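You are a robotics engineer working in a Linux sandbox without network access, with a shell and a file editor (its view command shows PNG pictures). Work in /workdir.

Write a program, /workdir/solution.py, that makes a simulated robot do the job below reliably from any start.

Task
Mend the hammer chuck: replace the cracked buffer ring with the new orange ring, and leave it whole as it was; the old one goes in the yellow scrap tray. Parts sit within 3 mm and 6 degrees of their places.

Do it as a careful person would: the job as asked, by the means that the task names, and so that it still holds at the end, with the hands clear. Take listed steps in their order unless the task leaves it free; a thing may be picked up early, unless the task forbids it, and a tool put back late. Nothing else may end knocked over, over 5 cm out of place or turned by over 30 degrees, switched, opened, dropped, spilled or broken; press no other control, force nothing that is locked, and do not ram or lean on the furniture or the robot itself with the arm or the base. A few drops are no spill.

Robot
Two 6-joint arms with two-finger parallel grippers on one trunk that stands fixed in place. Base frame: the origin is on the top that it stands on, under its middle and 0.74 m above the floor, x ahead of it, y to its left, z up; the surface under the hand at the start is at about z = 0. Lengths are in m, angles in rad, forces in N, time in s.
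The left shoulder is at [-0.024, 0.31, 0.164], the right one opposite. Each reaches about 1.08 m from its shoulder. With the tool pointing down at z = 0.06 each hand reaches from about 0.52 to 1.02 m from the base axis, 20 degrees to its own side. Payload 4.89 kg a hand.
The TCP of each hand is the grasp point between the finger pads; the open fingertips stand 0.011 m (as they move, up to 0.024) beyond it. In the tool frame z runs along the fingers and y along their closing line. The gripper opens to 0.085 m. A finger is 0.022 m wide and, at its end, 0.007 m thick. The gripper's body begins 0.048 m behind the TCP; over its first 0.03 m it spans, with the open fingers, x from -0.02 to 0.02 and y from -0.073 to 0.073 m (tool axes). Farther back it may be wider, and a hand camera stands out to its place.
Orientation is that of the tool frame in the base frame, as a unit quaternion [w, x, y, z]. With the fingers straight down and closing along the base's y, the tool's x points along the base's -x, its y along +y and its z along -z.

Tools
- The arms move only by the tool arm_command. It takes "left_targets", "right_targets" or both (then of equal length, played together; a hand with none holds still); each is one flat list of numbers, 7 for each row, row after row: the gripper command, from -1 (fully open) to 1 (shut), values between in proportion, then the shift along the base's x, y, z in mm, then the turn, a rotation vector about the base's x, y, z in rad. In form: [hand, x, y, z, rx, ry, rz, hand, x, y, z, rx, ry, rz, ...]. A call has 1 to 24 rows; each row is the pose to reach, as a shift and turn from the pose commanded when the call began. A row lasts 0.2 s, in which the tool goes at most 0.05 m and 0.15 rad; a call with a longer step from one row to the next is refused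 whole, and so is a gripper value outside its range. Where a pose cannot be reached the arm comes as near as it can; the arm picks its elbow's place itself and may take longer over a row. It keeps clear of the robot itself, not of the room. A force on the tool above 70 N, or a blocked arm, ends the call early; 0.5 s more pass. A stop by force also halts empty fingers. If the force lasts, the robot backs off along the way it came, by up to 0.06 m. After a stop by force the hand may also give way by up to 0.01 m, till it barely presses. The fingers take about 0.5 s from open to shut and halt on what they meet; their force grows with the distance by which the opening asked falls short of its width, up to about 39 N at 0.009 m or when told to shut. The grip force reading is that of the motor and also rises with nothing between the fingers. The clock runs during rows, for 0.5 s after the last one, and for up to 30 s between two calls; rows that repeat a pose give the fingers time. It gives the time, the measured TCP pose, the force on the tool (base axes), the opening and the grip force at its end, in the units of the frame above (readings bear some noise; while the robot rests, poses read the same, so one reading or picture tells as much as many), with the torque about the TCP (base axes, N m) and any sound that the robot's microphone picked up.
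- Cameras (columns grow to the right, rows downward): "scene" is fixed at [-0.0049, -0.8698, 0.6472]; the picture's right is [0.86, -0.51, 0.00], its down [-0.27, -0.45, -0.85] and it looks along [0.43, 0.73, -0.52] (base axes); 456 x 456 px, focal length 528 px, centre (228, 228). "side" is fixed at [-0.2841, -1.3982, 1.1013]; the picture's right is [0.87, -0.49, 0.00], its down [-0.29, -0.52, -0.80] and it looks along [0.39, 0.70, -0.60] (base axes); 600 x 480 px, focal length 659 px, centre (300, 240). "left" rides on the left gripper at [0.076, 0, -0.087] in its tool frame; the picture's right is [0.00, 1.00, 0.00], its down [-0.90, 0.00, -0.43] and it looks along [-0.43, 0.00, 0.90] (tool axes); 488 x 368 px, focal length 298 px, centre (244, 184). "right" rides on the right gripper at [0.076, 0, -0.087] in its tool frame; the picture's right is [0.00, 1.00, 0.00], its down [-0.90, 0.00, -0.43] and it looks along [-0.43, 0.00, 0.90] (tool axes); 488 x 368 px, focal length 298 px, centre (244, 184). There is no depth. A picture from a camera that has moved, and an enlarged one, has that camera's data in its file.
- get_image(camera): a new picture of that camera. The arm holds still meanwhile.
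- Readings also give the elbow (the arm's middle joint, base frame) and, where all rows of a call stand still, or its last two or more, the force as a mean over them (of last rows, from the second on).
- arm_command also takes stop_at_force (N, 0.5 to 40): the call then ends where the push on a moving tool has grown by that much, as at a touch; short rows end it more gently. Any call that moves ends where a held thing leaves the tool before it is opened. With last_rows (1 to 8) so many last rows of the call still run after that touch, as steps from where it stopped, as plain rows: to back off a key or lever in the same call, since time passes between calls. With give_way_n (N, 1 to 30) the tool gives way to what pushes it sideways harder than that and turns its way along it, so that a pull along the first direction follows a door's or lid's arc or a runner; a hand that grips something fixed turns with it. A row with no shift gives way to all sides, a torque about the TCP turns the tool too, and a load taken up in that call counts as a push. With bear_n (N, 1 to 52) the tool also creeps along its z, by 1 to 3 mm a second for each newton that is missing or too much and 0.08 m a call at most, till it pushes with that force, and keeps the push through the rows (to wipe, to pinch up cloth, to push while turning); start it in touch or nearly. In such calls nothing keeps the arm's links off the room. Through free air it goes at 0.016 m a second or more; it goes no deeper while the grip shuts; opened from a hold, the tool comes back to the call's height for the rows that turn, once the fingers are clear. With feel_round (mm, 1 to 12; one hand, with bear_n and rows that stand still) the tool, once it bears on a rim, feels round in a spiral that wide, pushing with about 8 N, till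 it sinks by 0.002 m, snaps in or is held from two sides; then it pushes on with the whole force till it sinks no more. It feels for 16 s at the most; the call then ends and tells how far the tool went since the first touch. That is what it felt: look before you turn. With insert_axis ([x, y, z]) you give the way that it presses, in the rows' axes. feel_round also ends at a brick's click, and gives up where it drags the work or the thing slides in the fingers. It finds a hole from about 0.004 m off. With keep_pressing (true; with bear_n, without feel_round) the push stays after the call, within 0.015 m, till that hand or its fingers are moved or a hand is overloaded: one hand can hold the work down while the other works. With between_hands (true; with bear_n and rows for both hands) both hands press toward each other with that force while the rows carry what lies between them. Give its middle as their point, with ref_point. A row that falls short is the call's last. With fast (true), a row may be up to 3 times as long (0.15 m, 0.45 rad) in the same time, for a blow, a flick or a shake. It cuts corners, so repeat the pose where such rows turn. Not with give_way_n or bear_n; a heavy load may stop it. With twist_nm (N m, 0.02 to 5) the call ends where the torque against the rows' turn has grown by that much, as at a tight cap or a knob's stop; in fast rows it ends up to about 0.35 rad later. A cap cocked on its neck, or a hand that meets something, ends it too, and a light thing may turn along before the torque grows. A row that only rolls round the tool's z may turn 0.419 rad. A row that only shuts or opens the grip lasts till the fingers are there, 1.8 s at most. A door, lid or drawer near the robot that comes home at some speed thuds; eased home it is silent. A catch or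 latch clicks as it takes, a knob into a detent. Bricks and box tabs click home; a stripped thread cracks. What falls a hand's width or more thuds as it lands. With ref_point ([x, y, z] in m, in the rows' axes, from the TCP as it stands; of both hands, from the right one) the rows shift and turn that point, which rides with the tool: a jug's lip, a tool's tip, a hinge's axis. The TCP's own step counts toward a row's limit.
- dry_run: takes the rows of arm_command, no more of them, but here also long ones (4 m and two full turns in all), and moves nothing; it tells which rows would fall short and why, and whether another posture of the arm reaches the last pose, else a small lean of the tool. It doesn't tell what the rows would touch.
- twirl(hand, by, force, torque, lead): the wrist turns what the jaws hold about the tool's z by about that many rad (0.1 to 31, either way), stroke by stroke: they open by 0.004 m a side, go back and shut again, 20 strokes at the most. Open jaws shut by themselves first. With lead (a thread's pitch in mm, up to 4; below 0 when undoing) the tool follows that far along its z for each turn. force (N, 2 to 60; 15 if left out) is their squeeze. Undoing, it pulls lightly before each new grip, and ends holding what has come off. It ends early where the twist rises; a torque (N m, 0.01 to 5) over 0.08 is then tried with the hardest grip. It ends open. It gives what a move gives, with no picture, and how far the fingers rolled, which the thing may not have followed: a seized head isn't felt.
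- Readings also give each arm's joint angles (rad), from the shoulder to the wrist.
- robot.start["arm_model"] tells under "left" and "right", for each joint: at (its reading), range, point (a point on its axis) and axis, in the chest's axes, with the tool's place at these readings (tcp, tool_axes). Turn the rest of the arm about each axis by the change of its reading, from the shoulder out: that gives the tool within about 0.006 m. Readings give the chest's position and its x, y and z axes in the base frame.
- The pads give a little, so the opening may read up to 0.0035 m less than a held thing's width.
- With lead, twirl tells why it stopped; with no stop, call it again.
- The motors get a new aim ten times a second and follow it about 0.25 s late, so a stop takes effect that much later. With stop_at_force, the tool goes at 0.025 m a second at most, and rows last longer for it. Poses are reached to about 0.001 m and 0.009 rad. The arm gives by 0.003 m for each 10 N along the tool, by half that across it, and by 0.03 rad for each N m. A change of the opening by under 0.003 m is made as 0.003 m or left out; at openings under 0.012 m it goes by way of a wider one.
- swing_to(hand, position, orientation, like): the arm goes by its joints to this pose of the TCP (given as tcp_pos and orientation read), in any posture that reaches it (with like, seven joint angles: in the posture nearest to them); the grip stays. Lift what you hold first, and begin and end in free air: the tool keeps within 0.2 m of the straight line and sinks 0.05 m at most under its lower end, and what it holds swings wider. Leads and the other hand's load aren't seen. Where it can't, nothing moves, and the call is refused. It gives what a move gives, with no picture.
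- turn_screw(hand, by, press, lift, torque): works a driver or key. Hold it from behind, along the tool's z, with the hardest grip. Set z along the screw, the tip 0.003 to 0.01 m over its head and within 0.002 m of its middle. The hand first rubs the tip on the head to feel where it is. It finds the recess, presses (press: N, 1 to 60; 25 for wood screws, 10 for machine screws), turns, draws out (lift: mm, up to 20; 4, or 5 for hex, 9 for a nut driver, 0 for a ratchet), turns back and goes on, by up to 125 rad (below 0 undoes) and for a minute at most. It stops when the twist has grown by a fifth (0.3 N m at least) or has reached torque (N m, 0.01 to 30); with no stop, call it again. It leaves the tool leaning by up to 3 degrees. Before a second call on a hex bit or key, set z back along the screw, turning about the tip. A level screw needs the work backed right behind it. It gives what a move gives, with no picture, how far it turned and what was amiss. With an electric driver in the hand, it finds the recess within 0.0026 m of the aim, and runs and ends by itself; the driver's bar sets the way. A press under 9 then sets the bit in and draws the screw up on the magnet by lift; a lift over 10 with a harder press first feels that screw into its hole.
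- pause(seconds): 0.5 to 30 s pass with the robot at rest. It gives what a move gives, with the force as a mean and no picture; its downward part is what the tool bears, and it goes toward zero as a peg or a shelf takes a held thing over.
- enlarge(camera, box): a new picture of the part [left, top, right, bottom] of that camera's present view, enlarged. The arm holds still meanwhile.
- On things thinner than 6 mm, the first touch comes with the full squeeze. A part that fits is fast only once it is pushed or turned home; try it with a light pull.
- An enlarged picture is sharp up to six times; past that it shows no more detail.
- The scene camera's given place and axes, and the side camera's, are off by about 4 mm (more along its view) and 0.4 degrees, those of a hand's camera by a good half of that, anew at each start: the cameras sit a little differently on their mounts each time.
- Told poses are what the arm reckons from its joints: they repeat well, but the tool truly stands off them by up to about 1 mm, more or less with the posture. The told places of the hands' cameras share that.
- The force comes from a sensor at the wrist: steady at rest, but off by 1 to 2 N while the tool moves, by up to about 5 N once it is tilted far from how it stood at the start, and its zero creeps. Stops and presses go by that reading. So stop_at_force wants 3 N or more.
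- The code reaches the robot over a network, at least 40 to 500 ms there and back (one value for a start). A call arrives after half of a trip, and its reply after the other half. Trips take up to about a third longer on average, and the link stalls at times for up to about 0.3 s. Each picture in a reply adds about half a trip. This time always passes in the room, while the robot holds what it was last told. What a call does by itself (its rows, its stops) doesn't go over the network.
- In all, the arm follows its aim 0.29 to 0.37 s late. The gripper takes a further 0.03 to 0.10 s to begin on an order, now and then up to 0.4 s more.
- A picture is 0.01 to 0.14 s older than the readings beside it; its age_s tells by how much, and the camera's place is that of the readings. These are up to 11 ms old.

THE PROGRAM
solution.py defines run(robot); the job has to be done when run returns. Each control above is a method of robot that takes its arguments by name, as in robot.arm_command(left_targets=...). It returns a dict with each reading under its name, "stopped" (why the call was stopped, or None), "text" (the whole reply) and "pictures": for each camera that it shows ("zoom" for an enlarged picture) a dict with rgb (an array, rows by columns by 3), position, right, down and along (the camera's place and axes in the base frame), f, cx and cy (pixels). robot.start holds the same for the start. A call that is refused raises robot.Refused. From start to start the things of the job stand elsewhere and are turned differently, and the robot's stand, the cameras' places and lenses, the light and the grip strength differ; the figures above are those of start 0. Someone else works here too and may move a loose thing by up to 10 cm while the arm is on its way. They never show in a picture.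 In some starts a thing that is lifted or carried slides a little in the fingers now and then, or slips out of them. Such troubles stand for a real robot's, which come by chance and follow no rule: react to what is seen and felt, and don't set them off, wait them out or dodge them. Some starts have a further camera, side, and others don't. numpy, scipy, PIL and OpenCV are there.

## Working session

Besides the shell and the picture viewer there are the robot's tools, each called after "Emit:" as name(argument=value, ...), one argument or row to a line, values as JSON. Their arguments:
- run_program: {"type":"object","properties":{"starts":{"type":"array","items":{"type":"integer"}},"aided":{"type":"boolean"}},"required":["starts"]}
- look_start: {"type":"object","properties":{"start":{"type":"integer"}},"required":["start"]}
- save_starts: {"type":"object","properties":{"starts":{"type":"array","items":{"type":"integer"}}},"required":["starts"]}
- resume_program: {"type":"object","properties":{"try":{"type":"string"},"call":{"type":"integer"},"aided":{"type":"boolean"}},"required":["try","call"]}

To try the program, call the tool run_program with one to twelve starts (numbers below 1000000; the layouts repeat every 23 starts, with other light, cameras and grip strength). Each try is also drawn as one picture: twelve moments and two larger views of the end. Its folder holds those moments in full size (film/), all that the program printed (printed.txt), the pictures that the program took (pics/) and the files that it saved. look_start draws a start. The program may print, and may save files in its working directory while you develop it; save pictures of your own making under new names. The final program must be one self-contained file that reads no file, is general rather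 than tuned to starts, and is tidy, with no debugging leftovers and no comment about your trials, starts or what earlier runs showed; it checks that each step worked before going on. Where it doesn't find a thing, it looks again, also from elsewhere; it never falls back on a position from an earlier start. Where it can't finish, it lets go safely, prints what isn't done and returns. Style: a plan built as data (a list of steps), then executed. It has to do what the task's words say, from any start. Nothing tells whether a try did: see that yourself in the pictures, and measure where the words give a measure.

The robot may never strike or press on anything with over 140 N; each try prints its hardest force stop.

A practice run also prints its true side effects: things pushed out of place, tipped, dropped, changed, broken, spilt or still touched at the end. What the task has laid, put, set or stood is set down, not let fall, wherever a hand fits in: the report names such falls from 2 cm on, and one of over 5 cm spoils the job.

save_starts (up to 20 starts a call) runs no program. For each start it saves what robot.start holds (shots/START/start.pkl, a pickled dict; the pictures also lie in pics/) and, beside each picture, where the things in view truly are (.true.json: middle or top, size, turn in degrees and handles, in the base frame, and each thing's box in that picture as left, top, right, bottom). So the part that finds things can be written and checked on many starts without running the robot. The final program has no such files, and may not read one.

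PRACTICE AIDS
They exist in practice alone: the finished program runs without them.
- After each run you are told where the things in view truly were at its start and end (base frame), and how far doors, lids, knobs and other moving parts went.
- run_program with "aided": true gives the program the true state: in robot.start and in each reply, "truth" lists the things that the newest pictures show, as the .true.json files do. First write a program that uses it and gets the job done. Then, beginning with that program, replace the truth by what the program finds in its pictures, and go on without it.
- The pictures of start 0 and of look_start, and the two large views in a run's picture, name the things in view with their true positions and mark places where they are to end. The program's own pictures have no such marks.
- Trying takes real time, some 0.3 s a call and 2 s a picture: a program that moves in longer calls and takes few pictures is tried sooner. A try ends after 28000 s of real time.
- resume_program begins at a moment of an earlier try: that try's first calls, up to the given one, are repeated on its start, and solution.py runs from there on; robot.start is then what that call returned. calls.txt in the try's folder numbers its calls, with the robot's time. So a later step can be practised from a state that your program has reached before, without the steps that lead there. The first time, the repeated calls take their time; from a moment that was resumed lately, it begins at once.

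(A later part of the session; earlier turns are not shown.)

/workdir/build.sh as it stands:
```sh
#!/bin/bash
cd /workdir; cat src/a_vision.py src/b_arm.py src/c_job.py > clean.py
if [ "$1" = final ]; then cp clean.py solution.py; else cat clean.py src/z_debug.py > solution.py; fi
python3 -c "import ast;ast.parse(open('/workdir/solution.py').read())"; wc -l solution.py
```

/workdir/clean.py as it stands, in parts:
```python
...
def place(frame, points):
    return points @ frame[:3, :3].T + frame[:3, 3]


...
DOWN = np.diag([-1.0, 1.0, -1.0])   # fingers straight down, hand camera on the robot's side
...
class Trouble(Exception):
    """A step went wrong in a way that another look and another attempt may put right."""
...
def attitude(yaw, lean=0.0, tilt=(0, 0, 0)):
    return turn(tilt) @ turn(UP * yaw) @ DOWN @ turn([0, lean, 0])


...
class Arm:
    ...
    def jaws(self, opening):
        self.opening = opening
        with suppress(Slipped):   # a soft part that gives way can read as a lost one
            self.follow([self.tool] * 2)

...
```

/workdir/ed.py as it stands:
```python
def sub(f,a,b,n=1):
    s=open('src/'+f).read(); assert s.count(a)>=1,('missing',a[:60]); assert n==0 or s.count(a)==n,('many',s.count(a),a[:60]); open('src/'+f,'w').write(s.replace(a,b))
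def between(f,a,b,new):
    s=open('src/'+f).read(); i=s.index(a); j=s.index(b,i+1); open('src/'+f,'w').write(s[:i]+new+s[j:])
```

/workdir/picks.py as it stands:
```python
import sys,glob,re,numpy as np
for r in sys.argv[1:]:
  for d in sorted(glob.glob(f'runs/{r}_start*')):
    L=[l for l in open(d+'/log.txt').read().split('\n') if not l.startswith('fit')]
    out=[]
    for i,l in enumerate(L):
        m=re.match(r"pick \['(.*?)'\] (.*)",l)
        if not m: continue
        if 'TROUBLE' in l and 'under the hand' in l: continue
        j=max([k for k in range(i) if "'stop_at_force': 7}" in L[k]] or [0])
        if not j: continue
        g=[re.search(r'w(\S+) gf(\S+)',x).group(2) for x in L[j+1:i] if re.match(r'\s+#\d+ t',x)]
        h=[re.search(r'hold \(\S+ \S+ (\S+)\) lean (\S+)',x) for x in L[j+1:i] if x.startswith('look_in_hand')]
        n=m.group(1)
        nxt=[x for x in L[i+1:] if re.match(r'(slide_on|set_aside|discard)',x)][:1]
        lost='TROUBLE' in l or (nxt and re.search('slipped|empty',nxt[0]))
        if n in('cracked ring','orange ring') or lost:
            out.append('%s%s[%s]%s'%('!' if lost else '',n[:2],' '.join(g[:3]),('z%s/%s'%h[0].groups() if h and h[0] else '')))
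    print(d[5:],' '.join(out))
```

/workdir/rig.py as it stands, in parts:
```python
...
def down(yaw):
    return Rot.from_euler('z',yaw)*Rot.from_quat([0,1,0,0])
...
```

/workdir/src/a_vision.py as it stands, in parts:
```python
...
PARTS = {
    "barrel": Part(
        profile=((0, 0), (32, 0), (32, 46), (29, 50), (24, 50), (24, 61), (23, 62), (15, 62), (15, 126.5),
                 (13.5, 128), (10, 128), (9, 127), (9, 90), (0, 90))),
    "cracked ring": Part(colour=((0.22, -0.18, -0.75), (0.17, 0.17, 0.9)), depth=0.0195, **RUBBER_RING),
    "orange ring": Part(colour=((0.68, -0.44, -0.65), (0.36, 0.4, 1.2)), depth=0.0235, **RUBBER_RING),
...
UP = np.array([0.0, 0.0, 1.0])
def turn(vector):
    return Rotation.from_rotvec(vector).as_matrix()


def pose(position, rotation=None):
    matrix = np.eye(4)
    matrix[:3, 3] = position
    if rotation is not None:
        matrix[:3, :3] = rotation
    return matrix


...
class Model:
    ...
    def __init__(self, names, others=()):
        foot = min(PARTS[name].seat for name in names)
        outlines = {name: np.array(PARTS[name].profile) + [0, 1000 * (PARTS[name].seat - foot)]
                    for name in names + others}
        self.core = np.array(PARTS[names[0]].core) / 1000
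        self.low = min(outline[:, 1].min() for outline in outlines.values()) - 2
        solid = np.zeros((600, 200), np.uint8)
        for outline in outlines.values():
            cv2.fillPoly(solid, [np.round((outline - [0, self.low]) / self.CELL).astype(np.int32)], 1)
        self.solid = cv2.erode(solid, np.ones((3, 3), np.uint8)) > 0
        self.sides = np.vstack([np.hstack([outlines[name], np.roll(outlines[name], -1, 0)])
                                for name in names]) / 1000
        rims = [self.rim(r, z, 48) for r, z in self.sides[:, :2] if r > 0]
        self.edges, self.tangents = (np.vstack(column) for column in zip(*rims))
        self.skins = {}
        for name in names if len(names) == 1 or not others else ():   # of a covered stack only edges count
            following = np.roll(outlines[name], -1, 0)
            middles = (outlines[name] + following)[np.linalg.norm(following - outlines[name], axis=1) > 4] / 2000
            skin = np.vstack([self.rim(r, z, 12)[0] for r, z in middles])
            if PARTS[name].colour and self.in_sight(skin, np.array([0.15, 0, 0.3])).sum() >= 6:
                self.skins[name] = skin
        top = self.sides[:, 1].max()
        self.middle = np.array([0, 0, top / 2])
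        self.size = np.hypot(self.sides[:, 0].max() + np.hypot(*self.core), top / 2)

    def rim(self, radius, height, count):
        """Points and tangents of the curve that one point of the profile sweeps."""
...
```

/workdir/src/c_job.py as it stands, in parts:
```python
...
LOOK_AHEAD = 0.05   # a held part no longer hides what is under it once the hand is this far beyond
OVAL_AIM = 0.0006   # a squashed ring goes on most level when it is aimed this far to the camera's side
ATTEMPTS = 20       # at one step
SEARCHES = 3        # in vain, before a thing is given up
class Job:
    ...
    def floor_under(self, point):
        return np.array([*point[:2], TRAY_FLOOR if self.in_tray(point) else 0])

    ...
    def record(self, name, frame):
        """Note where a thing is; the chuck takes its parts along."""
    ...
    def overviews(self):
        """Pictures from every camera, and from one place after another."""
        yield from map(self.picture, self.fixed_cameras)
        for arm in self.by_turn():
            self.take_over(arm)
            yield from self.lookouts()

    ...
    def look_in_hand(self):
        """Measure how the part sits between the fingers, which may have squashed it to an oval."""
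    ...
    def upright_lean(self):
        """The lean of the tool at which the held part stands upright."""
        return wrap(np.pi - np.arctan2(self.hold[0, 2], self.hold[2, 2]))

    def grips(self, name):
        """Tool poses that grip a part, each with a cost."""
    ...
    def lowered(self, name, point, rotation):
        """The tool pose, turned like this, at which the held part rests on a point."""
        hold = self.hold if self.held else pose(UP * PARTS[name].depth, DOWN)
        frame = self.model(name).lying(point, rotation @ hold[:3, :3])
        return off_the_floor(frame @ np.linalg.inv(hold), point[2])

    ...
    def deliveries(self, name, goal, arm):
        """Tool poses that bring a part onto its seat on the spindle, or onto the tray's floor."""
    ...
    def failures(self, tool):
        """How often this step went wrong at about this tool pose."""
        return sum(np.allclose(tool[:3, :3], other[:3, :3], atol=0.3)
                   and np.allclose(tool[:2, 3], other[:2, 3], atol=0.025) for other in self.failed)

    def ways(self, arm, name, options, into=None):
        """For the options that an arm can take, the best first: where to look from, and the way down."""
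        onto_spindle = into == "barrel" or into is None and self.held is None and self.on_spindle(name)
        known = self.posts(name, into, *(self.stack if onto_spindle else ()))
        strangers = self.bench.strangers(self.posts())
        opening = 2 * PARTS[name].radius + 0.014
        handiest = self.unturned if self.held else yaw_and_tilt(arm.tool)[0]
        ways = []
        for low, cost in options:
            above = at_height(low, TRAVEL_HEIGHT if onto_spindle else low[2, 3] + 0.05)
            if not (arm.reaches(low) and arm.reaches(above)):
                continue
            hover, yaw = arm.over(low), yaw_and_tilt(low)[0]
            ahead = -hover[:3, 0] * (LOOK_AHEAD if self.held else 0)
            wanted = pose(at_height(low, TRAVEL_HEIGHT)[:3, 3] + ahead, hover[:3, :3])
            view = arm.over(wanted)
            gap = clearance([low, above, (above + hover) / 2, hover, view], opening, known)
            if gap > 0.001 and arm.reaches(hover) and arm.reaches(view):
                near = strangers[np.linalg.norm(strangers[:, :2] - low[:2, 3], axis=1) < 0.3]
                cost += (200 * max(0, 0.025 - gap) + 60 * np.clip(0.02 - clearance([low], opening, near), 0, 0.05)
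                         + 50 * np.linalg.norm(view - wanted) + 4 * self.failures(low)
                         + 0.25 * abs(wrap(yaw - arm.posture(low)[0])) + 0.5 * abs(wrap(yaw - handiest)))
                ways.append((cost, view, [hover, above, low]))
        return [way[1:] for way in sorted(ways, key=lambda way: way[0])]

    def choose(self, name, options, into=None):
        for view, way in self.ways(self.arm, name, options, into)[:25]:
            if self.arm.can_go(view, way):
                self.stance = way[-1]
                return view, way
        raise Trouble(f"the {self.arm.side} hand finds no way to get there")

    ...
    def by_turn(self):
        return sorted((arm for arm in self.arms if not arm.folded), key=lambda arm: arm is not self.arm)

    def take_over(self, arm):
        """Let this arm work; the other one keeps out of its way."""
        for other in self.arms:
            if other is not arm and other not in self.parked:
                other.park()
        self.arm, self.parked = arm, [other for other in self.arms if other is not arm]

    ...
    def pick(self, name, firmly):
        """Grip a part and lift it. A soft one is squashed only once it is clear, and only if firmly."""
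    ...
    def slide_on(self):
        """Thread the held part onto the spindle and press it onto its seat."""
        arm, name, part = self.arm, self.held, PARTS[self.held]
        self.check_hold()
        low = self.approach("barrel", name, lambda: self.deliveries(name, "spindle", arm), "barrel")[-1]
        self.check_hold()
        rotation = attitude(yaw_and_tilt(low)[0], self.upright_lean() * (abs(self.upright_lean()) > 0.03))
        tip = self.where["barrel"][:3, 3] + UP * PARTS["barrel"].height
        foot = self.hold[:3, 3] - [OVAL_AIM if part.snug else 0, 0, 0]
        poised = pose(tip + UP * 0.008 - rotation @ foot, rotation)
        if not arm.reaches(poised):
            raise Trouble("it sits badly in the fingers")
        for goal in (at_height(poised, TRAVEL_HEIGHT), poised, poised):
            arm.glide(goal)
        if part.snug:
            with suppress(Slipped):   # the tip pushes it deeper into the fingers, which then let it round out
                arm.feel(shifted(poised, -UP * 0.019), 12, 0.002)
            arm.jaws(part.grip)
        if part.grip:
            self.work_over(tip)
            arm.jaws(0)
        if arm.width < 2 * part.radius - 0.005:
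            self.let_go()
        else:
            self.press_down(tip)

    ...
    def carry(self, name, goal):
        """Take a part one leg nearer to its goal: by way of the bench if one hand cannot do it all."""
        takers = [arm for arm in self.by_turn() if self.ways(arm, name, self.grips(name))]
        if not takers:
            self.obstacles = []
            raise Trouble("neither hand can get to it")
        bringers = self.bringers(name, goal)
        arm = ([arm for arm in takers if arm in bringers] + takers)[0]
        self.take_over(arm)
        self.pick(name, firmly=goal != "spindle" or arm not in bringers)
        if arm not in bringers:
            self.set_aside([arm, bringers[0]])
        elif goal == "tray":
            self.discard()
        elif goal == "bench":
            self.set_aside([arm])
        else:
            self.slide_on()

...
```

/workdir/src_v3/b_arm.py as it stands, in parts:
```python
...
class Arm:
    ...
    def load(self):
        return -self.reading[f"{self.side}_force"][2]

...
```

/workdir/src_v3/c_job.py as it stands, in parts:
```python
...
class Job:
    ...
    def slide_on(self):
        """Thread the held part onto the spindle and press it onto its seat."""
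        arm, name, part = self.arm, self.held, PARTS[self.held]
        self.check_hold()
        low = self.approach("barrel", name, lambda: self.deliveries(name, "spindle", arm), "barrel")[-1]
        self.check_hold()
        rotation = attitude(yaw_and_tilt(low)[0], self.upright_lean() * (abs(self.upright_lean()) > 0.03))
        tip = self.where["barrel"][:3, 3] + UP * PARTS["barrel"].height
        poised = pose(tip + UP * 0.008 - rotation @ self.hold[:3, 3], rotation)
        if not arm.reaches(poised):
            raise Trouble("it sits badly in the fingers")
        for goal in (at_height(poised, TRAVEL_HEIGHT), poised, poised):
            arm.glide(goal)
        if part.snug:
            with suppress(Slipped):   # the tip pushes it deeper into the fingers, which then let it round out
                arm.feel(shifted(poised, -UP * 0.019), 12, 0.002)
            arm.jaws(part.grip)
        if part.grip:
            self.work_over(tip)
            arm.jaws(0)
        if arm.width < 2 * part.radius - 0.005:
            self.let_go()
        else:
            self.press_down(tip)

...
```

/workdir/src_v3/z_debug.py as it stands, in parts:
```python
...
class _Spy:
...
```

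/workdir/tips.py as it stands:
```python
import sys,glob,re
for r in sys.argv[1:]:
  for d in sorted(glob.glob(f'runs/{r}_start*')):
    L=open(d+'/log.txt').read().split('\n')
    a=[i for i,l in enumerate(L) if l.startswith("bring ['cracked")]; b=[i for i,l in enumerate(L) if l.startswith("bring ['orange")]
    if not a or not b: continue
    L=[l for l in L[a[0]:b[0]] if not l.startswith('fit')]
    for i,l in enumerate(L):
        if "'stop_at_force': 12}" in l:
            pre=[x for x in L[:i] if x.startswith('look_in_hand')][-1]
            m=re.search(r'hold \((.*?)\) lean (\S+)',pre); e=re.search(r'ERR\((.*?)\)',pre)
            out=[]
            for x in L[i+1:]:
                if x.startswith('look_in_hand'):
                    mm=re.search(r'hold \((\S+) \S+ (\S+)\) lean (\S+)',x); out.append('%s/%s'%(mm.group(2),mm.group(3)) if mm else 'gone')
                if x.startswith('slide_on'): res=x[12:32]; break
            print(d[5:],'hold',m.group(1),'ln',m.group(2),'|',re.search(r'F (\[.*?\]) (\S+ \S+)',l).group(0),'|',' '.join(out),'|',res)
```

```bash
cd /workdir; python3 tips.py 040; python3 tips2.py 040 | tail -2; python3 picks.py 040; grep -n "TROUBLE\|^spot.*\(tray\|barrel\|orange\)\|^search" runs/040_start54/log.txt | cut -c1-140 | head -50
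```

```text
040_start51 hold -0.1 -0.7 25.7 ln -0.0 | F [0.2, -0.7, 1.7] w43.2 gf2.8 | gone | TROUBLE it is not se
040_start54 hold -0.4 -0.8 24.3 ln -0.1 | F [-0.2, -0.2, 0.5] w41.6 gf4.1 | gone | TROUBLE it is not se
040_start55 hold -1.0 0.9 24.2 ln -1.1 | F [0.5, 0.4, 4.0] w43.2 gf4.1 | 20.7/15.2 21.2/4.4 | (None, 'left') 3.0s
040_start55 hold 0.0 1.5 24.7 ln -0.9 | F [0.9, 0.6, 1.2] w43.2 gf2.8 | 25.6/12.9 23.4/2.4 23.4/1.7 | (None, 'left') 3.9s
040_start56 hold 0.4 -0.1 23.9 ln -0.8 | F [-0.1, -0.2, 3.0] w44.0 gf3.3 | 18.4/9.9 18.1/1.4 18.6/2.5 | (None, 'left') 3.9s
040_start57 hold 0.0 0.2 23.9 ln -0.3 | F [0.6, 0.2, 3.1] w43.0 gf4.8 | 20.4/0.6 20.6/1.1 | (None, 'right') 3.2s
040_start58 hold 0.8 -0.5 24.6 ln -0.5 | F [-0.4, 0.2, 3.3] w42.6 gf3.5 | gone | TROUBLE it is not se
040_start59 hold -0.9 0.9 24.6 ln -0.1 | F [-0.1, 0.2, 3.4] w42.2 gf3.8 | 21.5/11.4 21.6/4.6 21.6/0.6 | (None, 'left') 3.9s
040_start60 hold 0.4 -0.5 24.4 ln -0.6 | F [-1.8, -0.3, 8.1] w42.0 gf7.9 | gone | TROUBLE it is not se
[ 0.    0.11  0.31  0.43  0.17  0.31 -0.29 -0.09 10.  ] [0.47 0.52 0.34 0.62 0.54 0.57 0.44 0.56 5.02]
[-0.45  0.16  0.88  0.87 -0.05  0.76  0.31 -0.47  1.  ]
040_start51 cr[1.9 2.2 1.3]z32.3/-10.8 or[2.8 2.7 2.7]z26.2/17.0 or[2.9 2.7]z23.2/-0.3 !st[30.5 24.6]
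040_start54 cr[0.8 1.0 0.9]z23.6/-2.2 !or[0.8 1.0 0.9]z23.6/-2.2 or[3.7 3.9]z24.2/-0.1
040_start55 cr[2.8 2.5 1.0]z32.1/-2.6 or[2.7 3.0]z24.2/-1.0 or[4.0 3.5 0.6]z29.9/14.7 or[2.7 2.0]z24.9/-0.8
040_start56 !du[7.1 7.0 34.0]z25.8/1.0 !st[35.5 36.0]z23.5/-0.3 cr[3.0 0.4 1.3]z23.3/-0.6 or[2.6 2.2]z24.1/-1.0 !st[35.4 28.9]
040_start57 cr[2.7 0.3 26.9]z23.9/-0.3 or[4.1 3.4]z23.9/-0.4
040_start58 cr[2.6 2.5 0.4]z22.6/-0.7 or[2.8 2.7 2.3]z26.1/27.6 or[3.2 3.4]z24.9/-0.4
040_start59 cr[3.2 3.4 1.1]z25.4/-0.8 or[2.9 3.0 3.0]z24.4/-8.5 or[4.1 3.1 3.2]z24.5/-0.2
040_start60 cr[3.2 2.9 0.7]z23.3/-2.3 or[4.0 4.3]z24.4/-0.6
191:spot ['tray'] False (210.9 -406.4 15.0) az1.00 ERR(-3.1 -0.4 0.0) tilt0 2 0.2s
211:spot ['tray'] True (214.5 -406.7 15.0) az1.00 ERR(0.5 -0.7 0.0) tilt0 2 0.5s
212:search ['tray'] None (214.5 -406.7 15.0) az1.00 ERR(0.5 -0.7 0.0) tilt0 2 3.6s
280:spot ['tray'] True (212.8 -407.0 15.0) az1.00 ERR(-1.2 -1.0 0.0) tilt0 1 0.5s
290:spot ['tray'] True (215.5 -407.2 15.0) az1.00 ERR(1.5 -1.2 0.0) tilt0 1 0.5s
308:spot ['orange ring'] False (362.1 -536.0 7.0) az1.00 ERR(-3.9 -1.0 0.0) tilt0 1 1.1s
330:pick ['orange ring'] TROUBLE the orange ring is not where it was
339:spot ['orange ring'] False (362.1 -536.0 7.0) az1.00 ERR(-3.9 -1.0 0.0) tilt0 1 1.2s
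366:spot_on_spindle ['orange ring'] False (362.1 -536.0 7.0) az1.00 ERR(-3.9 -1.0 0.0) tilt0 1 0.2s
403:spot ['orange ring'] True (366.1 -535.8 7.0) az1.00 ERR(0.1 -0.8 0.0) tilt0 1 0.2s
404:search ['orange ring'] None (366.1 -535.8 7.0) az1.00 ERR(0.1 -0.8 0.0) tilt0 1 1.4s
412:spot ['orange ring'] True (366.1 -535.6 7.0) az1.00 ERR(0.1 -0.6 0.0) tilt0 1 0.2s
417:spot ['orange ring'] True (366.0 -535.7 7.0) az1.00 ERR(-0.0 -0.7 0.0) tilt0 1 0.2s
446:spot ['barrel'] True (394.9 -346.6 64.0) az1.00 ERR(-0.1 -0.6 0.0) tilt0 1 0.2s
481:look_in_hand [] TROUBLE it is not seen between the fingers
482:work_over [] TROUBLE it is not seen between the fingers
483:slide_on [] TROUBLE it is not seen between the fingers
492:spot_on_spindle ['orange ring'] True (394.7 -346.6 69.0) az1.00 ERR(-0.3 -0.6 0.0) tilt0 2 0.2s
535:spot ['barrel'] True (394.9 -346.7 64.0) az1.00 ERR(-0.1 -0.7 0.0) tilt0 2 0.1s
599:pick ['grip sleeve'] TROUBLE it is no longer under the hand
647:spot ['barrel'] False (395.1 -346.5 64.0) az1.00 ERR(0.1 -0.5 0.0) tilt0 3 0.1s
650:slide_on [] TROUBLE the barrel is not where it was
676:spot ['barrel'] False (395.1 -346.5 64.0) az1.00 ERR(0.1 -0.5 0.0) tilt0 3 0.1s
698:spot ['barrel'] True (395.0 -346.2 64.0) az1.00 ERR(0.0 -0.2 0.0) tilt0 3 0.1s
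699:search ['barrel'] None (395.0 -346.2 64.0) az1.00 ERR(0.0 -0.2 0.0) tilt0 3 1.2s
746:spot ['barrel'] True (394.7 -346.5 64.0) az1.00 ERR(-0.3 -0.5 0.0) tilt0 3 0.1s
811:spot ['barrel'] True (394.9 -346.4 64.0) az1.00 ERR(-0.1 -0.4 0.0) tilt0 4 0.2s
```

```bash
cd /workdir && L=runs/040_start54/log.txt; sed -n '183,191p;296,308p;590,599p;642,647p' $L | cut -c1-120; cat pic.py; cat exp.py | head -40
```

```text
   #117 get_image right
   #118 enlarge right
fit [] (425.6 -465.0 -0.0) shape 0.95 col 0.82 az1.000 0.1s
spot ['stop ring'] True (425.6 -465.0 4.5) az1.00 ERR(-0.4 0.0 -0.5) tilt0 2 0.2s
bring ['stop ring', 'bench'] (None, 'right') 1.6s
   #119 get_image right
   #120 enlarge right
fit [] (212.4 -403.6 -5.5) shape 0.23 col 0.27 az1.000 0.1s
spot ['tray'] False (210.9 -406.4 15.0) az1.00 ERR(-3.1 -0.4 0.0) tilt0 2 0.2s
take_over [] (None, 'left') 0.0s
   #188 t290 l (214.3 -406.0 191.1) F [-0.5, -0.3, -0.9] w62.8 gf0.0   
choose ['orange ring'] (364.2 -528.3 25.1) yaw 1.31 tilt (-27.7 7.4 0.0) 0.0s
   #190 t292 l (324.3 -404.2 190.1) F [-0.7, 0.5, -0.5] w62.8 gf0.0   
   #191 get_image left
   #192 enlarge left
fit [] (365.2 -535.7 -1.6) shape 0.35 col 0.34 az1.000 0.1s
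fit [] (370.0 -538.1 -10.2) shape 0.36 col 0.43 az0.978 0.1s
fit [] (369.5 -531.0 -6.3) shape 0.25 col 0.37 az0.927 0.1s
fit [] (366.3 -535.1 0.9) shape 0.29 col 0.32 az0.612 0.1s
fit [] (362.0 -531.7 16.2) shape 0.28 col 0.29 az0.543 0.1s
fit [] (390.0 -533.1 -62.2) shape 0.34 col 0.25 az0.166 0.1s
spot ['orange ring'] False (362.1 -536.0 7.0) az1.00 ERR(-3.9 -1.0 0.0) tilt0 1 1.1s
fit [] (386.8 -300.6 21.9) shape 0.14 col 0.69 az0.718 0.1s
fit [] (409.5 -315.8 22.7) shape 0.18 col 0.55 az0.467 0.1s
fit [] (416.5 -279.7 23.4) shape 0.19 col 0.72 az0.251 0.1s
fit [] (386.1 -319.8 32.9) shape 0.41 col 0.79 az-0.001 0.1s
fit [] (380.8 -339.9 43.8) shape 0.28 col 0.83 az-0.267 0.1s
fit [] (413.5 -313.6 47.0) shape 0.29 col 0.76 az-0.533 0.1s
fit [] (398.9 -292.6 55.3) shape 0.11 col 0.83 az-0.721 0.1s
fit [] (408.5 -297.6 54.8) shape 0.15 col 0.82 az-0.907 0.1s
fit [] (391.6 -297.9 58.8) shape 0.13 col 0.85 az-0.991 0.1s
pick ['grip sleeve'] TROUBLE it is no longer under the hand
choose ['grip sleeve', 'barrel'] (395.1 -346.5 93.0) yaw 1.05 tilt (0.0 -0.0 0.0) 0.0s
   #315 t494 r (420.3 -302.9 190.6) F [0.1, 0.2, -1.0] w57.6 gf41.8   
   #316 get_image right
   #317 enlarge right
fit [] (394.9 -346.5 -0.5) shape 0.84 col 0.15 az1.000 0.1s
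spot ['barrel'] False (395.1 -346.5 64.0) az1.00 ERR(0.1 -0.5 0.0) tilt0 3 0.1s
import re,glob,sys,subprocess
def picmap(d):
    calls=[int(m.group(1)) for l in open(d+'/log.txt') for m in [re.match(r'\s+#(\d+) (get_image|enlarge)',l)] if m]
    files=sorted(f for f in glob.glob(d+'/pics/*.png') if not f.split('/')[-1].startswith('000'))
    return dict(zip(calls,files))
if __name__=='__main__':
    fs=[]
    for a in sys.argv[2:]:
        if not a.isdigit(): m=picmap('runs/'+a)
        else: fs.append(m[int(a)])
    from PIL import Image,ImageDraw
    n=int(sys.argv[1]); S=1200//n
    ims=[Image.open(f).convert('RGB') for f in fs]
    ims=[i.resize((int(i.width*S/max(i.size)),int(i.height*S/max(i.size)))) for i in ims]
    h=max(i.height for i in ims)
    M=Image.new('RGB',(S*n,h*((len(ims)+n-1)//n)))
    for k,(i,f) in enumerate(zip(ims,fs)):
        M.paste(i,((k%n)*S,(k//n)*h)); ImageDraw.Draw(M).text(((k%n)*S+3,(k//n)*h+3),f[5:],fill=(255,0,255))
    M.save('/workdir/m.png')
import pickle, dataclasses
def mkjob(robot,start,side):
    spy=_Spy(robot); now=robot.start
    spy.start=pickle.load(open('/workdir/shots/%d/start.pkl'%start,'rb'))
    job=Job(spy)
    for a in job.arms: a.reading=now
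    job.arm=[a for a in job.arms if a.side==side][0]; job.parked=[a for a in job.arms if a is not job.arm]
    job.arm.opening=job.arm.width
    return job
def run(robot):
    job=mkjob(robot,9,'left'); arm=job.arm; name='cracked ring'
    job.stack=['barrel','cracked ring']; job.record('barrel',pose([.4005,-.2034,0]))
    arm.mount=np.eye(4)
    for ask in (46.8,46.0,45.2,44.4,43.0):
      for off in (0,-1.2,1.2):
        job.unsure.clear()
        arm.jaws(0.062); arm.travel(pose([*job.where['barrel'][:2,3],0.19],attitude(1.57))); job.measure(name)
        if name not in job.stack:
            low=pose(job.where[name][:3,3]+UP*0.0195,attitude(1.57)); arm.feel(low,7); arm.jaws(0.046); arm.feel(at_height(low,0.079),8); arm.jaws(0.062); arm.rise(); job.measure(name)
        low=pose(job.where[name][:3,3]+UP*0.0195+[off/1000,0,0],attitude(1.57))
        arm.glide(at_height(low,0.19)); arm.feel(low,7,0.003); f0=np.array(arm.reading['left_force'])
        job.grip(name,ask/1000); f1=np.array(arm.reading['left_force'])-f0; gf=arm.reading['left_grip_force']; w=arm.width
        try: st=arm.feel(shifted(arm.tool,UP*0.035),9)
        except Slipped: st='slip'
        fz=arm.reading['left_force'][2]-f0[2]; z=arm.tool[2,3]
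        try: job.look_in_hand(); h='hold %.1f lean %.0f'%(1000*job.hold[2,3],np.degrees(job.upright_lean()))
        except Trouble: h='LOST'
        print('ask',ask,'off',off,'Fx %.1f gf %.1f w %.1f'%(f1[0],gf,1000*w),'stop',st,'z %.0f Fz %.1f'%(1000*z,fz),h)
        try: arm.feel(shifted(low,-UP*0.003),8)
        except Slipped: pass
        job.let_go()
```

```bash
cd /workdir && sed -n '574,590p' runs/040_start54/log.txt | cut -c1-120; N=$(sed -n '574,590p' runs/040_start54/log.txt | grep -o "#[0-9]* \(get_image\|enlarge\)" | tail -2 | grep -o "[0-9]*" | tr '\n' ' '); python3 pic.py 4 040_start54 119 120 191 192 $N 316 317
```

```text
fit [] (316.1 -245.4 26.7) shape 0.28 col 0.62 az0.246 0.1s
fit [] (319.3 -245.3 31.9) shape 0.10 col 0.53 az-0.046 0.1s
fit [] (282.0 -203.2 42.8) shape 0.22 col 0.57 az-0.324 0.1s
fit [] (315.0 -240.7 48.3) shape 0.09 col 0.45 az-0.549 0.1s
fit [] (291.3 -235.2 51.4) shape 0.11 col 0.63 az-0.746 0.1s
fit [] (308.5 -232.5 52.6) shape 0.12 col 0.30 az-0.929 0.1s
fit [] (306.1 -227.0 49.8) shape 0.07 col 0.37 az-0.988 0.1s
spot ['grip sleeve'] False (300.4 -250.0 25.0) az1.00 ERR(36.4 -43.0 0.0) tilt0 3 4.8s
   #291 enlarge right
fit [] (264.0 -207.3 -0.1) shape 0.82 col 0.91 az1.000 0.1s
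   #292 enlarge right
fit [] (264.1 -207.2 -0.2) shape 0.80 col 0.92 az1.000 0.1s
   #293 enlarge right
fit [] (393.3 -246.2 28.4) shape 0.31 col 0.59 az0.000 0.1s
fit [] (425.5 -293.7 0.8) shape 0.14 col 0.84 az0.986 0.1s
fit [] (425.6 -293.6 15.7) shape 0.20 col 0.71 az0.875 0.1s
fit [] (386.8 -300.6 21.9) shape 0.14 col 0.69 az0.718 0.1s
```

View /workdir/m.png

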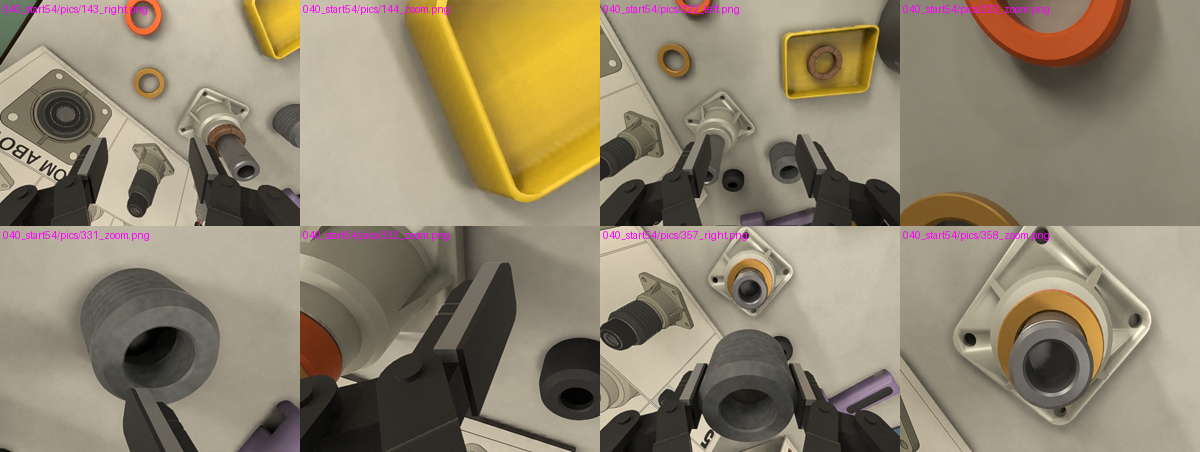

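```bash
cd /workdir && cat > e6.py <<'EOF'
from ed import *
sub('c_job.py',"OVAL_AIM = 0.0006   # a squashed ring goes on most level when it is aimed this far to the camera's side\n","")
sub('c_job.py',"        foot = self.hold[:3, 3] - [OVAL_AIM if part.snug else 0, 0, 0]\n        poised = pose(tip + UP * 0.008 - rotation @ foot, rotation)\n",
"        poised = pose(tip + UP * 0.008 - rotation @ self.hold[:3, 3], rotation)\n")
between('a_vision.py',"        for name in names if len(names) == 1 or not others","        top = self.sides",'''        for name in names if len(names) == 1 or not others else ():   # of a covered stack only edges count
            following = np.roll(outlines[name], -1, 0)
            middles = (outlines[name] + following)[np.linalg.norm(following - outlines[name], axis=1) > 4] / 2000
            if PARTS[name].colour and (name == names[-1] or not PARTS[name].two_faced):   # nor do covered rings
                self.skins[name] = np.vstack([self.rim(r, z, 12)[0] for r, z in middles])
''')
sub('c_job.py','''"""For the options that an arm can take, the best first: where to look from, and the way down."""''','''"""For the options that an arm can take, the best first: a cost, where to look from, and the way down."""''')
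sub('c_job.py',"        return [way[1:] for way in sorted(ways, key=lambda way: way[0])]","        return sorted(ways, key=lambda way: way[0])")
sub('c_job.py',"        for view, way in self.ways(self.arm, name, options, into)[:25]:","        for _, view, way in self.ways(self.arm, name, options, into)[:25]:")
between('c_job.py',"        takers = [arm for arm in self.by_turn()","        self.take_over(arm)\n        self.pick(",'''        grips = self.grips(name)
        takers = {arm: ways[0][0] for arm in self.by_turn() if (ways := self.ways(arm, name, grips))}
        if not takers:
            self.obstacles = []
            raise Trouble("neither hand can get to it")
        bringers = self.bringers(name, goal)
        arm = min(takers, key=lambda arm: takers[arm] + 4 * (arm is not self.arm) + 20 * (arm not in bringers))
''')
EOF
python3 e6.py; ./build.sh; sed -n '1,60p' runs/040_start54/log.txt | grep "^spot\|^take" | cut -c1-120 | head; ls shots | tr '\n' ' '; cat > reach8.py <<'EOF'
import pickle,numpy as np,sys
exec(open('clean.py').read())
class R: start=pickle.load(open('shots/8/start.pkl','rb'))
job=Job(R)
job.stack=['barrel','cracked ring']; job.record('barrel',pose([.395,-.346,0])); job.bench.bare[:]=1
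for a in job.arms: print(a.side,a.shoulder.round(3),a.headings,a.folded)
for dx in (-.006,-.003,0,.003,.006):
  for yaw in (-13,-9,-5):
    job.record('tray',pose([.214+dx,-.406,0],turn(UP*np.radians(yaw))))
    print(dx,yaw,[(a.side,len(w),round(w[0][0],1) if w else None) for a in job.arms for w in [job.ways(a,'cracked ring',job.deliveries('cracked ring','tray',a),'tray')]])
EOF
python3 reach8.py
```

```text
1434 solution.py
take_over [] (None, 'right') 0.0s
take_over [] (None, 'right') 0.0s
spot_on_spindle ['dust cap'] True (399.0 -347.5 120.0) az1.00 ERR(4.0 -1.5 0.0) tilt0 5 0.2s
spot_on_spindle ['dust cap'] True (399.3 -347.9 120.0) az1.00 ERR(4.3 -1.9 0.0) tilt0 5 0.2s
0 1 10 11 12 13 14 15 16 17 18 19 2 20 21 22 3 4 5 6 7 8 9 right [ 0.06  -0.42   0.164] (-2.9, 2.9) False
left [0.06  0.42  0.164] (-2.9, 2.9) False
-0.006 -13 [('right', 0, None), ('left', 0, None)]
-0.006 -9 [('right', 0, None), ('left', 0, None)]
-0.006 -5 [('right', 0, None), ('left', 0, None)]
-0.003 -13 [('right', 0, None), ('left', 20, np.float64(5.8))]
-0.003 -9 [('right', 0, None), ('left', 0, None)]
-0.003 -5 [('right', 0, None), ('left', 0, None)]
0 -13 [('right', 0, None), ('left', 20, np.float64(5.2))]
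0 -9 [('right', 0, None), ('left', 20, np.float64(5.4))]
0 -5 [('right', 0, None), ('left', 20, np.float64(5.6))]
0.003 -13 [('right', 2, np.float64(8.1)), ('left', 20, np.float64(4.6))]
0.003 -9 [('right', 2, np.float64(8.2)), ('left', 20, np.float64(4.9))]
0.003 -5 [('right', 2, np.float64(8.1)), ('left', 20, np.float64(5.0))]
0.006 -13 [('right', 2, np.float64(8.0)), ('left', 20, np.float64(4.0))]
0.006 -9 [('right', 2, np.float64(8.0)), ('left', 20, np.float64(4.3))]
0.006 -5 [('right', 2, np.float64(8.0)), ('left', 20, np.float64(4.4))]
```

```bash
cd /workdir && cat > e7.py <<'EOF'
from ed import *
between('c_job.py',"        return [(self.lowered(name, self.floor_under(tray[:3, 3])","    def failures(",'''        return [(self.lowered(name, self.floor_under(place(tray, np.array([along, 0, 0]))),
                              attitude(lengthwise + side, tilt=tilt * across)), 10 * abs(tilt) + 250 * abs(along))
                for side in (-np.pi / 2, np.pi / 2) for tilt in np.arange(-6, 7) * 0.06 for along in (0, -0.012, 0.012)]

''')
EOF
python3 e7.py; ./build.sh; python3 reach8.py | cut -c1-100 | sed -n '3,17p' | awk 'NR%3==2'; awk 'length>120{print FILENAME": "FNR}' src/[abc]*.py
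cat > exp2.py <<'EOF'
import pickle
def mkjob(robot,start,side):
    spy=_Spy(robot); now=robot.start
    spy.start=pickle.load(open('/workdir/shots/%d/start.pkl'%start,'rb'))
    job=Job(spy)
    for a in job.arms: a.reading=now
    job.arm=[a for a in job.arms if a.side==side][0]; job.parked=[a for a in job.arms if a is not job.arm]
    job.arm.opening=job.arm.width
    return job
def run(robot):
    job=mkjob(robot,4,'right'); arm=job.arm; name='cracked ring'
    arm.opening=0.0468
    job.held=name; job.hold=pose(UP*0.0195,DOWN)
    for o in (None,0.0424,0.038,0.033,0):
        if o is not None: arm.jaws(o)
        try: job.look_in_hand(); print(o,'hold',job.hold[:3,3].round(4),'lean %.0f'%np.degrees(job.upright_lean()),arm.width,arm.reading['right_grip_force'])
        except Trouble as t: print(o,t)
EOF
cat clean.py src/z_debug.py exp2.py > solution.py; sed -n '124,130p' runs/039_start50/calls.txt | cut -c1-100
```

```text
1435 solution.py
-0.006 -9 [('right', 2, np.float64(11.0)), ('left', 20, np.float64(7.4))]
-0.003 -9 [('right', 2, np.float64(10.9)), ('left', 20, np.float64(6.8))]
0 -9 [('right', 2, np.float64(10.7)), ('left', 40, np.float64(5.4))]
0.003 -9 [('right', 4, np.float64(8.2)), ('left', 40, np.float64(4.9))]
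0.006 -9 [('right', 4, np.float64(8.0)), ('left', 40, np.float64(4.3))]
124 212.8 s arm_command
125 218.2 s arm_command
126 219.5 s arm_command
127 220.6 s arm_command
128 222.0 s arm_command
129 223.8 s arm_command
130 224.1 s get_image
```

Emit:
resume_program(
  try="039_start50",
  call=126,
  aided=true,
)

```text
start 50: the program ran to its end; ended at 232 s after 14 calls; force stops 0; side effects: th old buffer is still touched; picture: runs/041_start50/film.png
truly, at the start (base frame, m): hammer nose barrel middle [0.291, -0.41, 0.064], turned -87.0 degrees; orange ring middle [0.293, -0.28, 0.007], turned -45.0 degrees; grey grip sleeve middle [0.291, -0.41, 0.083], turned -87.0 degrees; black dust cap middle [0.291, -0.41, 0.12], turned -87.0 degrees; scrap tray top [0.421, -0.47, 0.004], turned -90.0 degrees; gearbox housing middle [0.286, -0.82, 0.038], turned -90.0 degrees; large ball bearing middle [0.376, -0.83, 0.005], turned -90.0 degrees; short bronze ring gear middle [0.366, -0.7, 0.007], turned -90.0 degrees; tall black ring gear middle [0.276, -0.7, 0.01], turned -90.0 degrees; upper drill shell middle [0.342, 0.018, 0.012], turned -90.0 degrees; mixer gearbox leaflet middle [0.598, -0.945, 0.133], turned -90.0 degrees; gearbox end cover middle [0.453, -0.7, 0.008], turned -90.0 degrees; output carrier middle [0.446, -1.062, 0.034], turned -90.0 degrees; grey terminal block middle [0.441, 0.115, 0.015], turned -90.0 degrees; hammer chuck leaflet middle [0.586, -0.348, 0.133], turned -88.0 degrees; green control board middle [0.441, 0.175, 0.016], turned -90.0 degrees
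truly, at the end (base frame, m): hammer nose barrel middle [0.291, -0.41, 0.064], turned -87.0 degrees; orange ring middle [0.293, -0.28, 0.007], turned -45.0 degrees; bronze stop ring middle [0.235, -0.194, 0.005], turned -86.0 degrees; grey grip sleeve middle [0.39, -0.235, 0.025], turned -87.0 degrees; black dust cap middle [0.395, -0.331, 0.012], turned -87.0 degrees; cracked buffer ring middle [0.291, -0.411, 0.169], turned -84.0 degrees; scrap tray top [0.421, -0.47, 0.004], turned -90.0 degrees; yellow scrap tray middle [0.421, -0.47, 0.015], turned -90.0 degrees; hammer chuck leaflet middle [0.586, -0.348, 0.133], turned -88.0 degrees; cordless drill leaflet middle [0.587, 0.245, 0.133], turned -90.0 degrees; tall black ring gear middle [0.276, -0.7, 0.01], turned -90.0 degrees; blue capacitor middle [0.441, 0.23, 0.015], turned -90.0 degrees; short bronze ring gear middle [0.366, -0.7, 0.007], turned -90.0 degrees; green control board middle [0.441, 0.175, 0.016], turned -90.0 degrees; lower drill shell middle [0.287, 0.216, 0.018], turned -90.0 degrees; grey terminal block middle [0.441, 0.115, 0.015], turned -90.0 degrees
None hold [0.0025 0.0011 0.0212] lean 3 0.0471 0.6
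0.0424 hold [0.0027 0.0011 0.0234] lean 3 0.0429 3.1
0.038 hold [0.0031 0.0011 0.0238] lean 3 0.0391 6.0
0.033 hold [0.0025 0.0011 0.0253] lean 3 0.0361 9.7
0 hold [0.0025 0.0011 0.0264] lean 3 0.0277 38.4
```

```bash
cd /workdir && sed -i 's/for o in (None,0.0424,0.038,0.033,0):/for o in (0,):/' exp2.py && cat clean.py src/z_debug.py exp2.py > solution.py
```

```text
(no output)
```

Emit:
resume_program(
  try="039_start50",
  call=126,
)

```text
start 50: the program ran to its end; ended at 222 s after 3 calls; force stops 0; side effects: th old buffer is still touched; picture: runs/042_start50/film.png
truly, at the start (base frame, m): hammer nose barrel middle [0.291, -0.41, 0.064], turned -87.0 degrees; orange ring middle [0.293, -0.28, 0.007], turned -45.0 degrees; grey grip sleeve middle [0.291, -0.41, 0.083], turned -87.0 degrees; black dust cap middle [0.291, -0.41, 0.12], turned -87.0 degrees; scrap tray top [0.421, -0.47, 0.004], turned -90.0 degrees; gearbox housing middle [0.286, -0.82, 0.038], turned -90.0 degrees; large ball bearing middle [0.376, -0.83, 0.005], turned -90.0 degrees; short bronze ring gear middle [0.366, -0.7, 0.007], turned -90.0 degrees; tall black ring gear middle [0.276, -0.7, 0.01], turned -90.0 degrees; upper drill shell middle [0.342, 0.018, 0.012], turned -90.0 degrees; mixer gearbox leaflet middle [0.598, -0.945, 0.133], turned -90.0 degrees; gearbox end cover middle [0.453, -0.7, 0.008], turned -90.0 degrees; output carrier middle [0.446, -1.062, 0.034], turned -90.0 degrees; grey terminal block middle [0.441, 0.115, 0.015], turned -90.0 degrees; hammer chuck leaflet middle [0.586, -0.348, 0.133], turned -88.0 degrees; green control board middle [0.441, 0.175, 0.016], turned -90.0 degrees
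truly, at the end (base frame, m): hammer nose barrel middle [0.291, -0.41, 0.064], turned -87.0 degrees; orange ring middle [0.293, -0.28, 0.007], turned -45.0 degrees; bronze stop ring middle [0.235, -0.194, 0.005], turned -86.0 degrees; grey grip sleeve middle [0.39, -0.235, 0.025], turned -87.0 degrees; black dust cap middle [0.395, -0.331, 0.012], turned -87.0 degrees; cracked buffer ring middle [0.291, -0.411, 0.172], turned -84.0 degrees; scrap tray top [0.421, -0.47, 0.004], turned -90.0 degrees; yellow scrap tray middle [0.421, -0.47, 0.015], turned -90.0 degrees; hammer chuck leaflet middle [0.586, -0.348, 0.133], turned -88.0 degrees; cordless drill leaflet middle [0.587, 0.245, 0.133], turned -90.0 degrees; tall black ring gear middle [0.276, -0.7, 0.01], turned -90.0 degrees; blue capacitor middle [0.441, 0.23, 0.015], turned -90.0 degrees; drill motor middle [0.444, 0.31, 0.018], turned -90.0 degrees; short bronze ring gear middle [0.366, -0.7, 0.007], turned -90.0 degrees; green control board middle [0.441, 0.175, 0.016], turned -90.0 degrees; lower drill shell middle [0.287, 0.216, 0.018], turned -90.0 degrees
0 hold [0.0022 0.0011 0.0252] lean 4 0.0277 39.2
```

```bash
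cd /workdir && ./build.sh final && cp solution.py final_v1.py
```

```text
1380 solution.py
```

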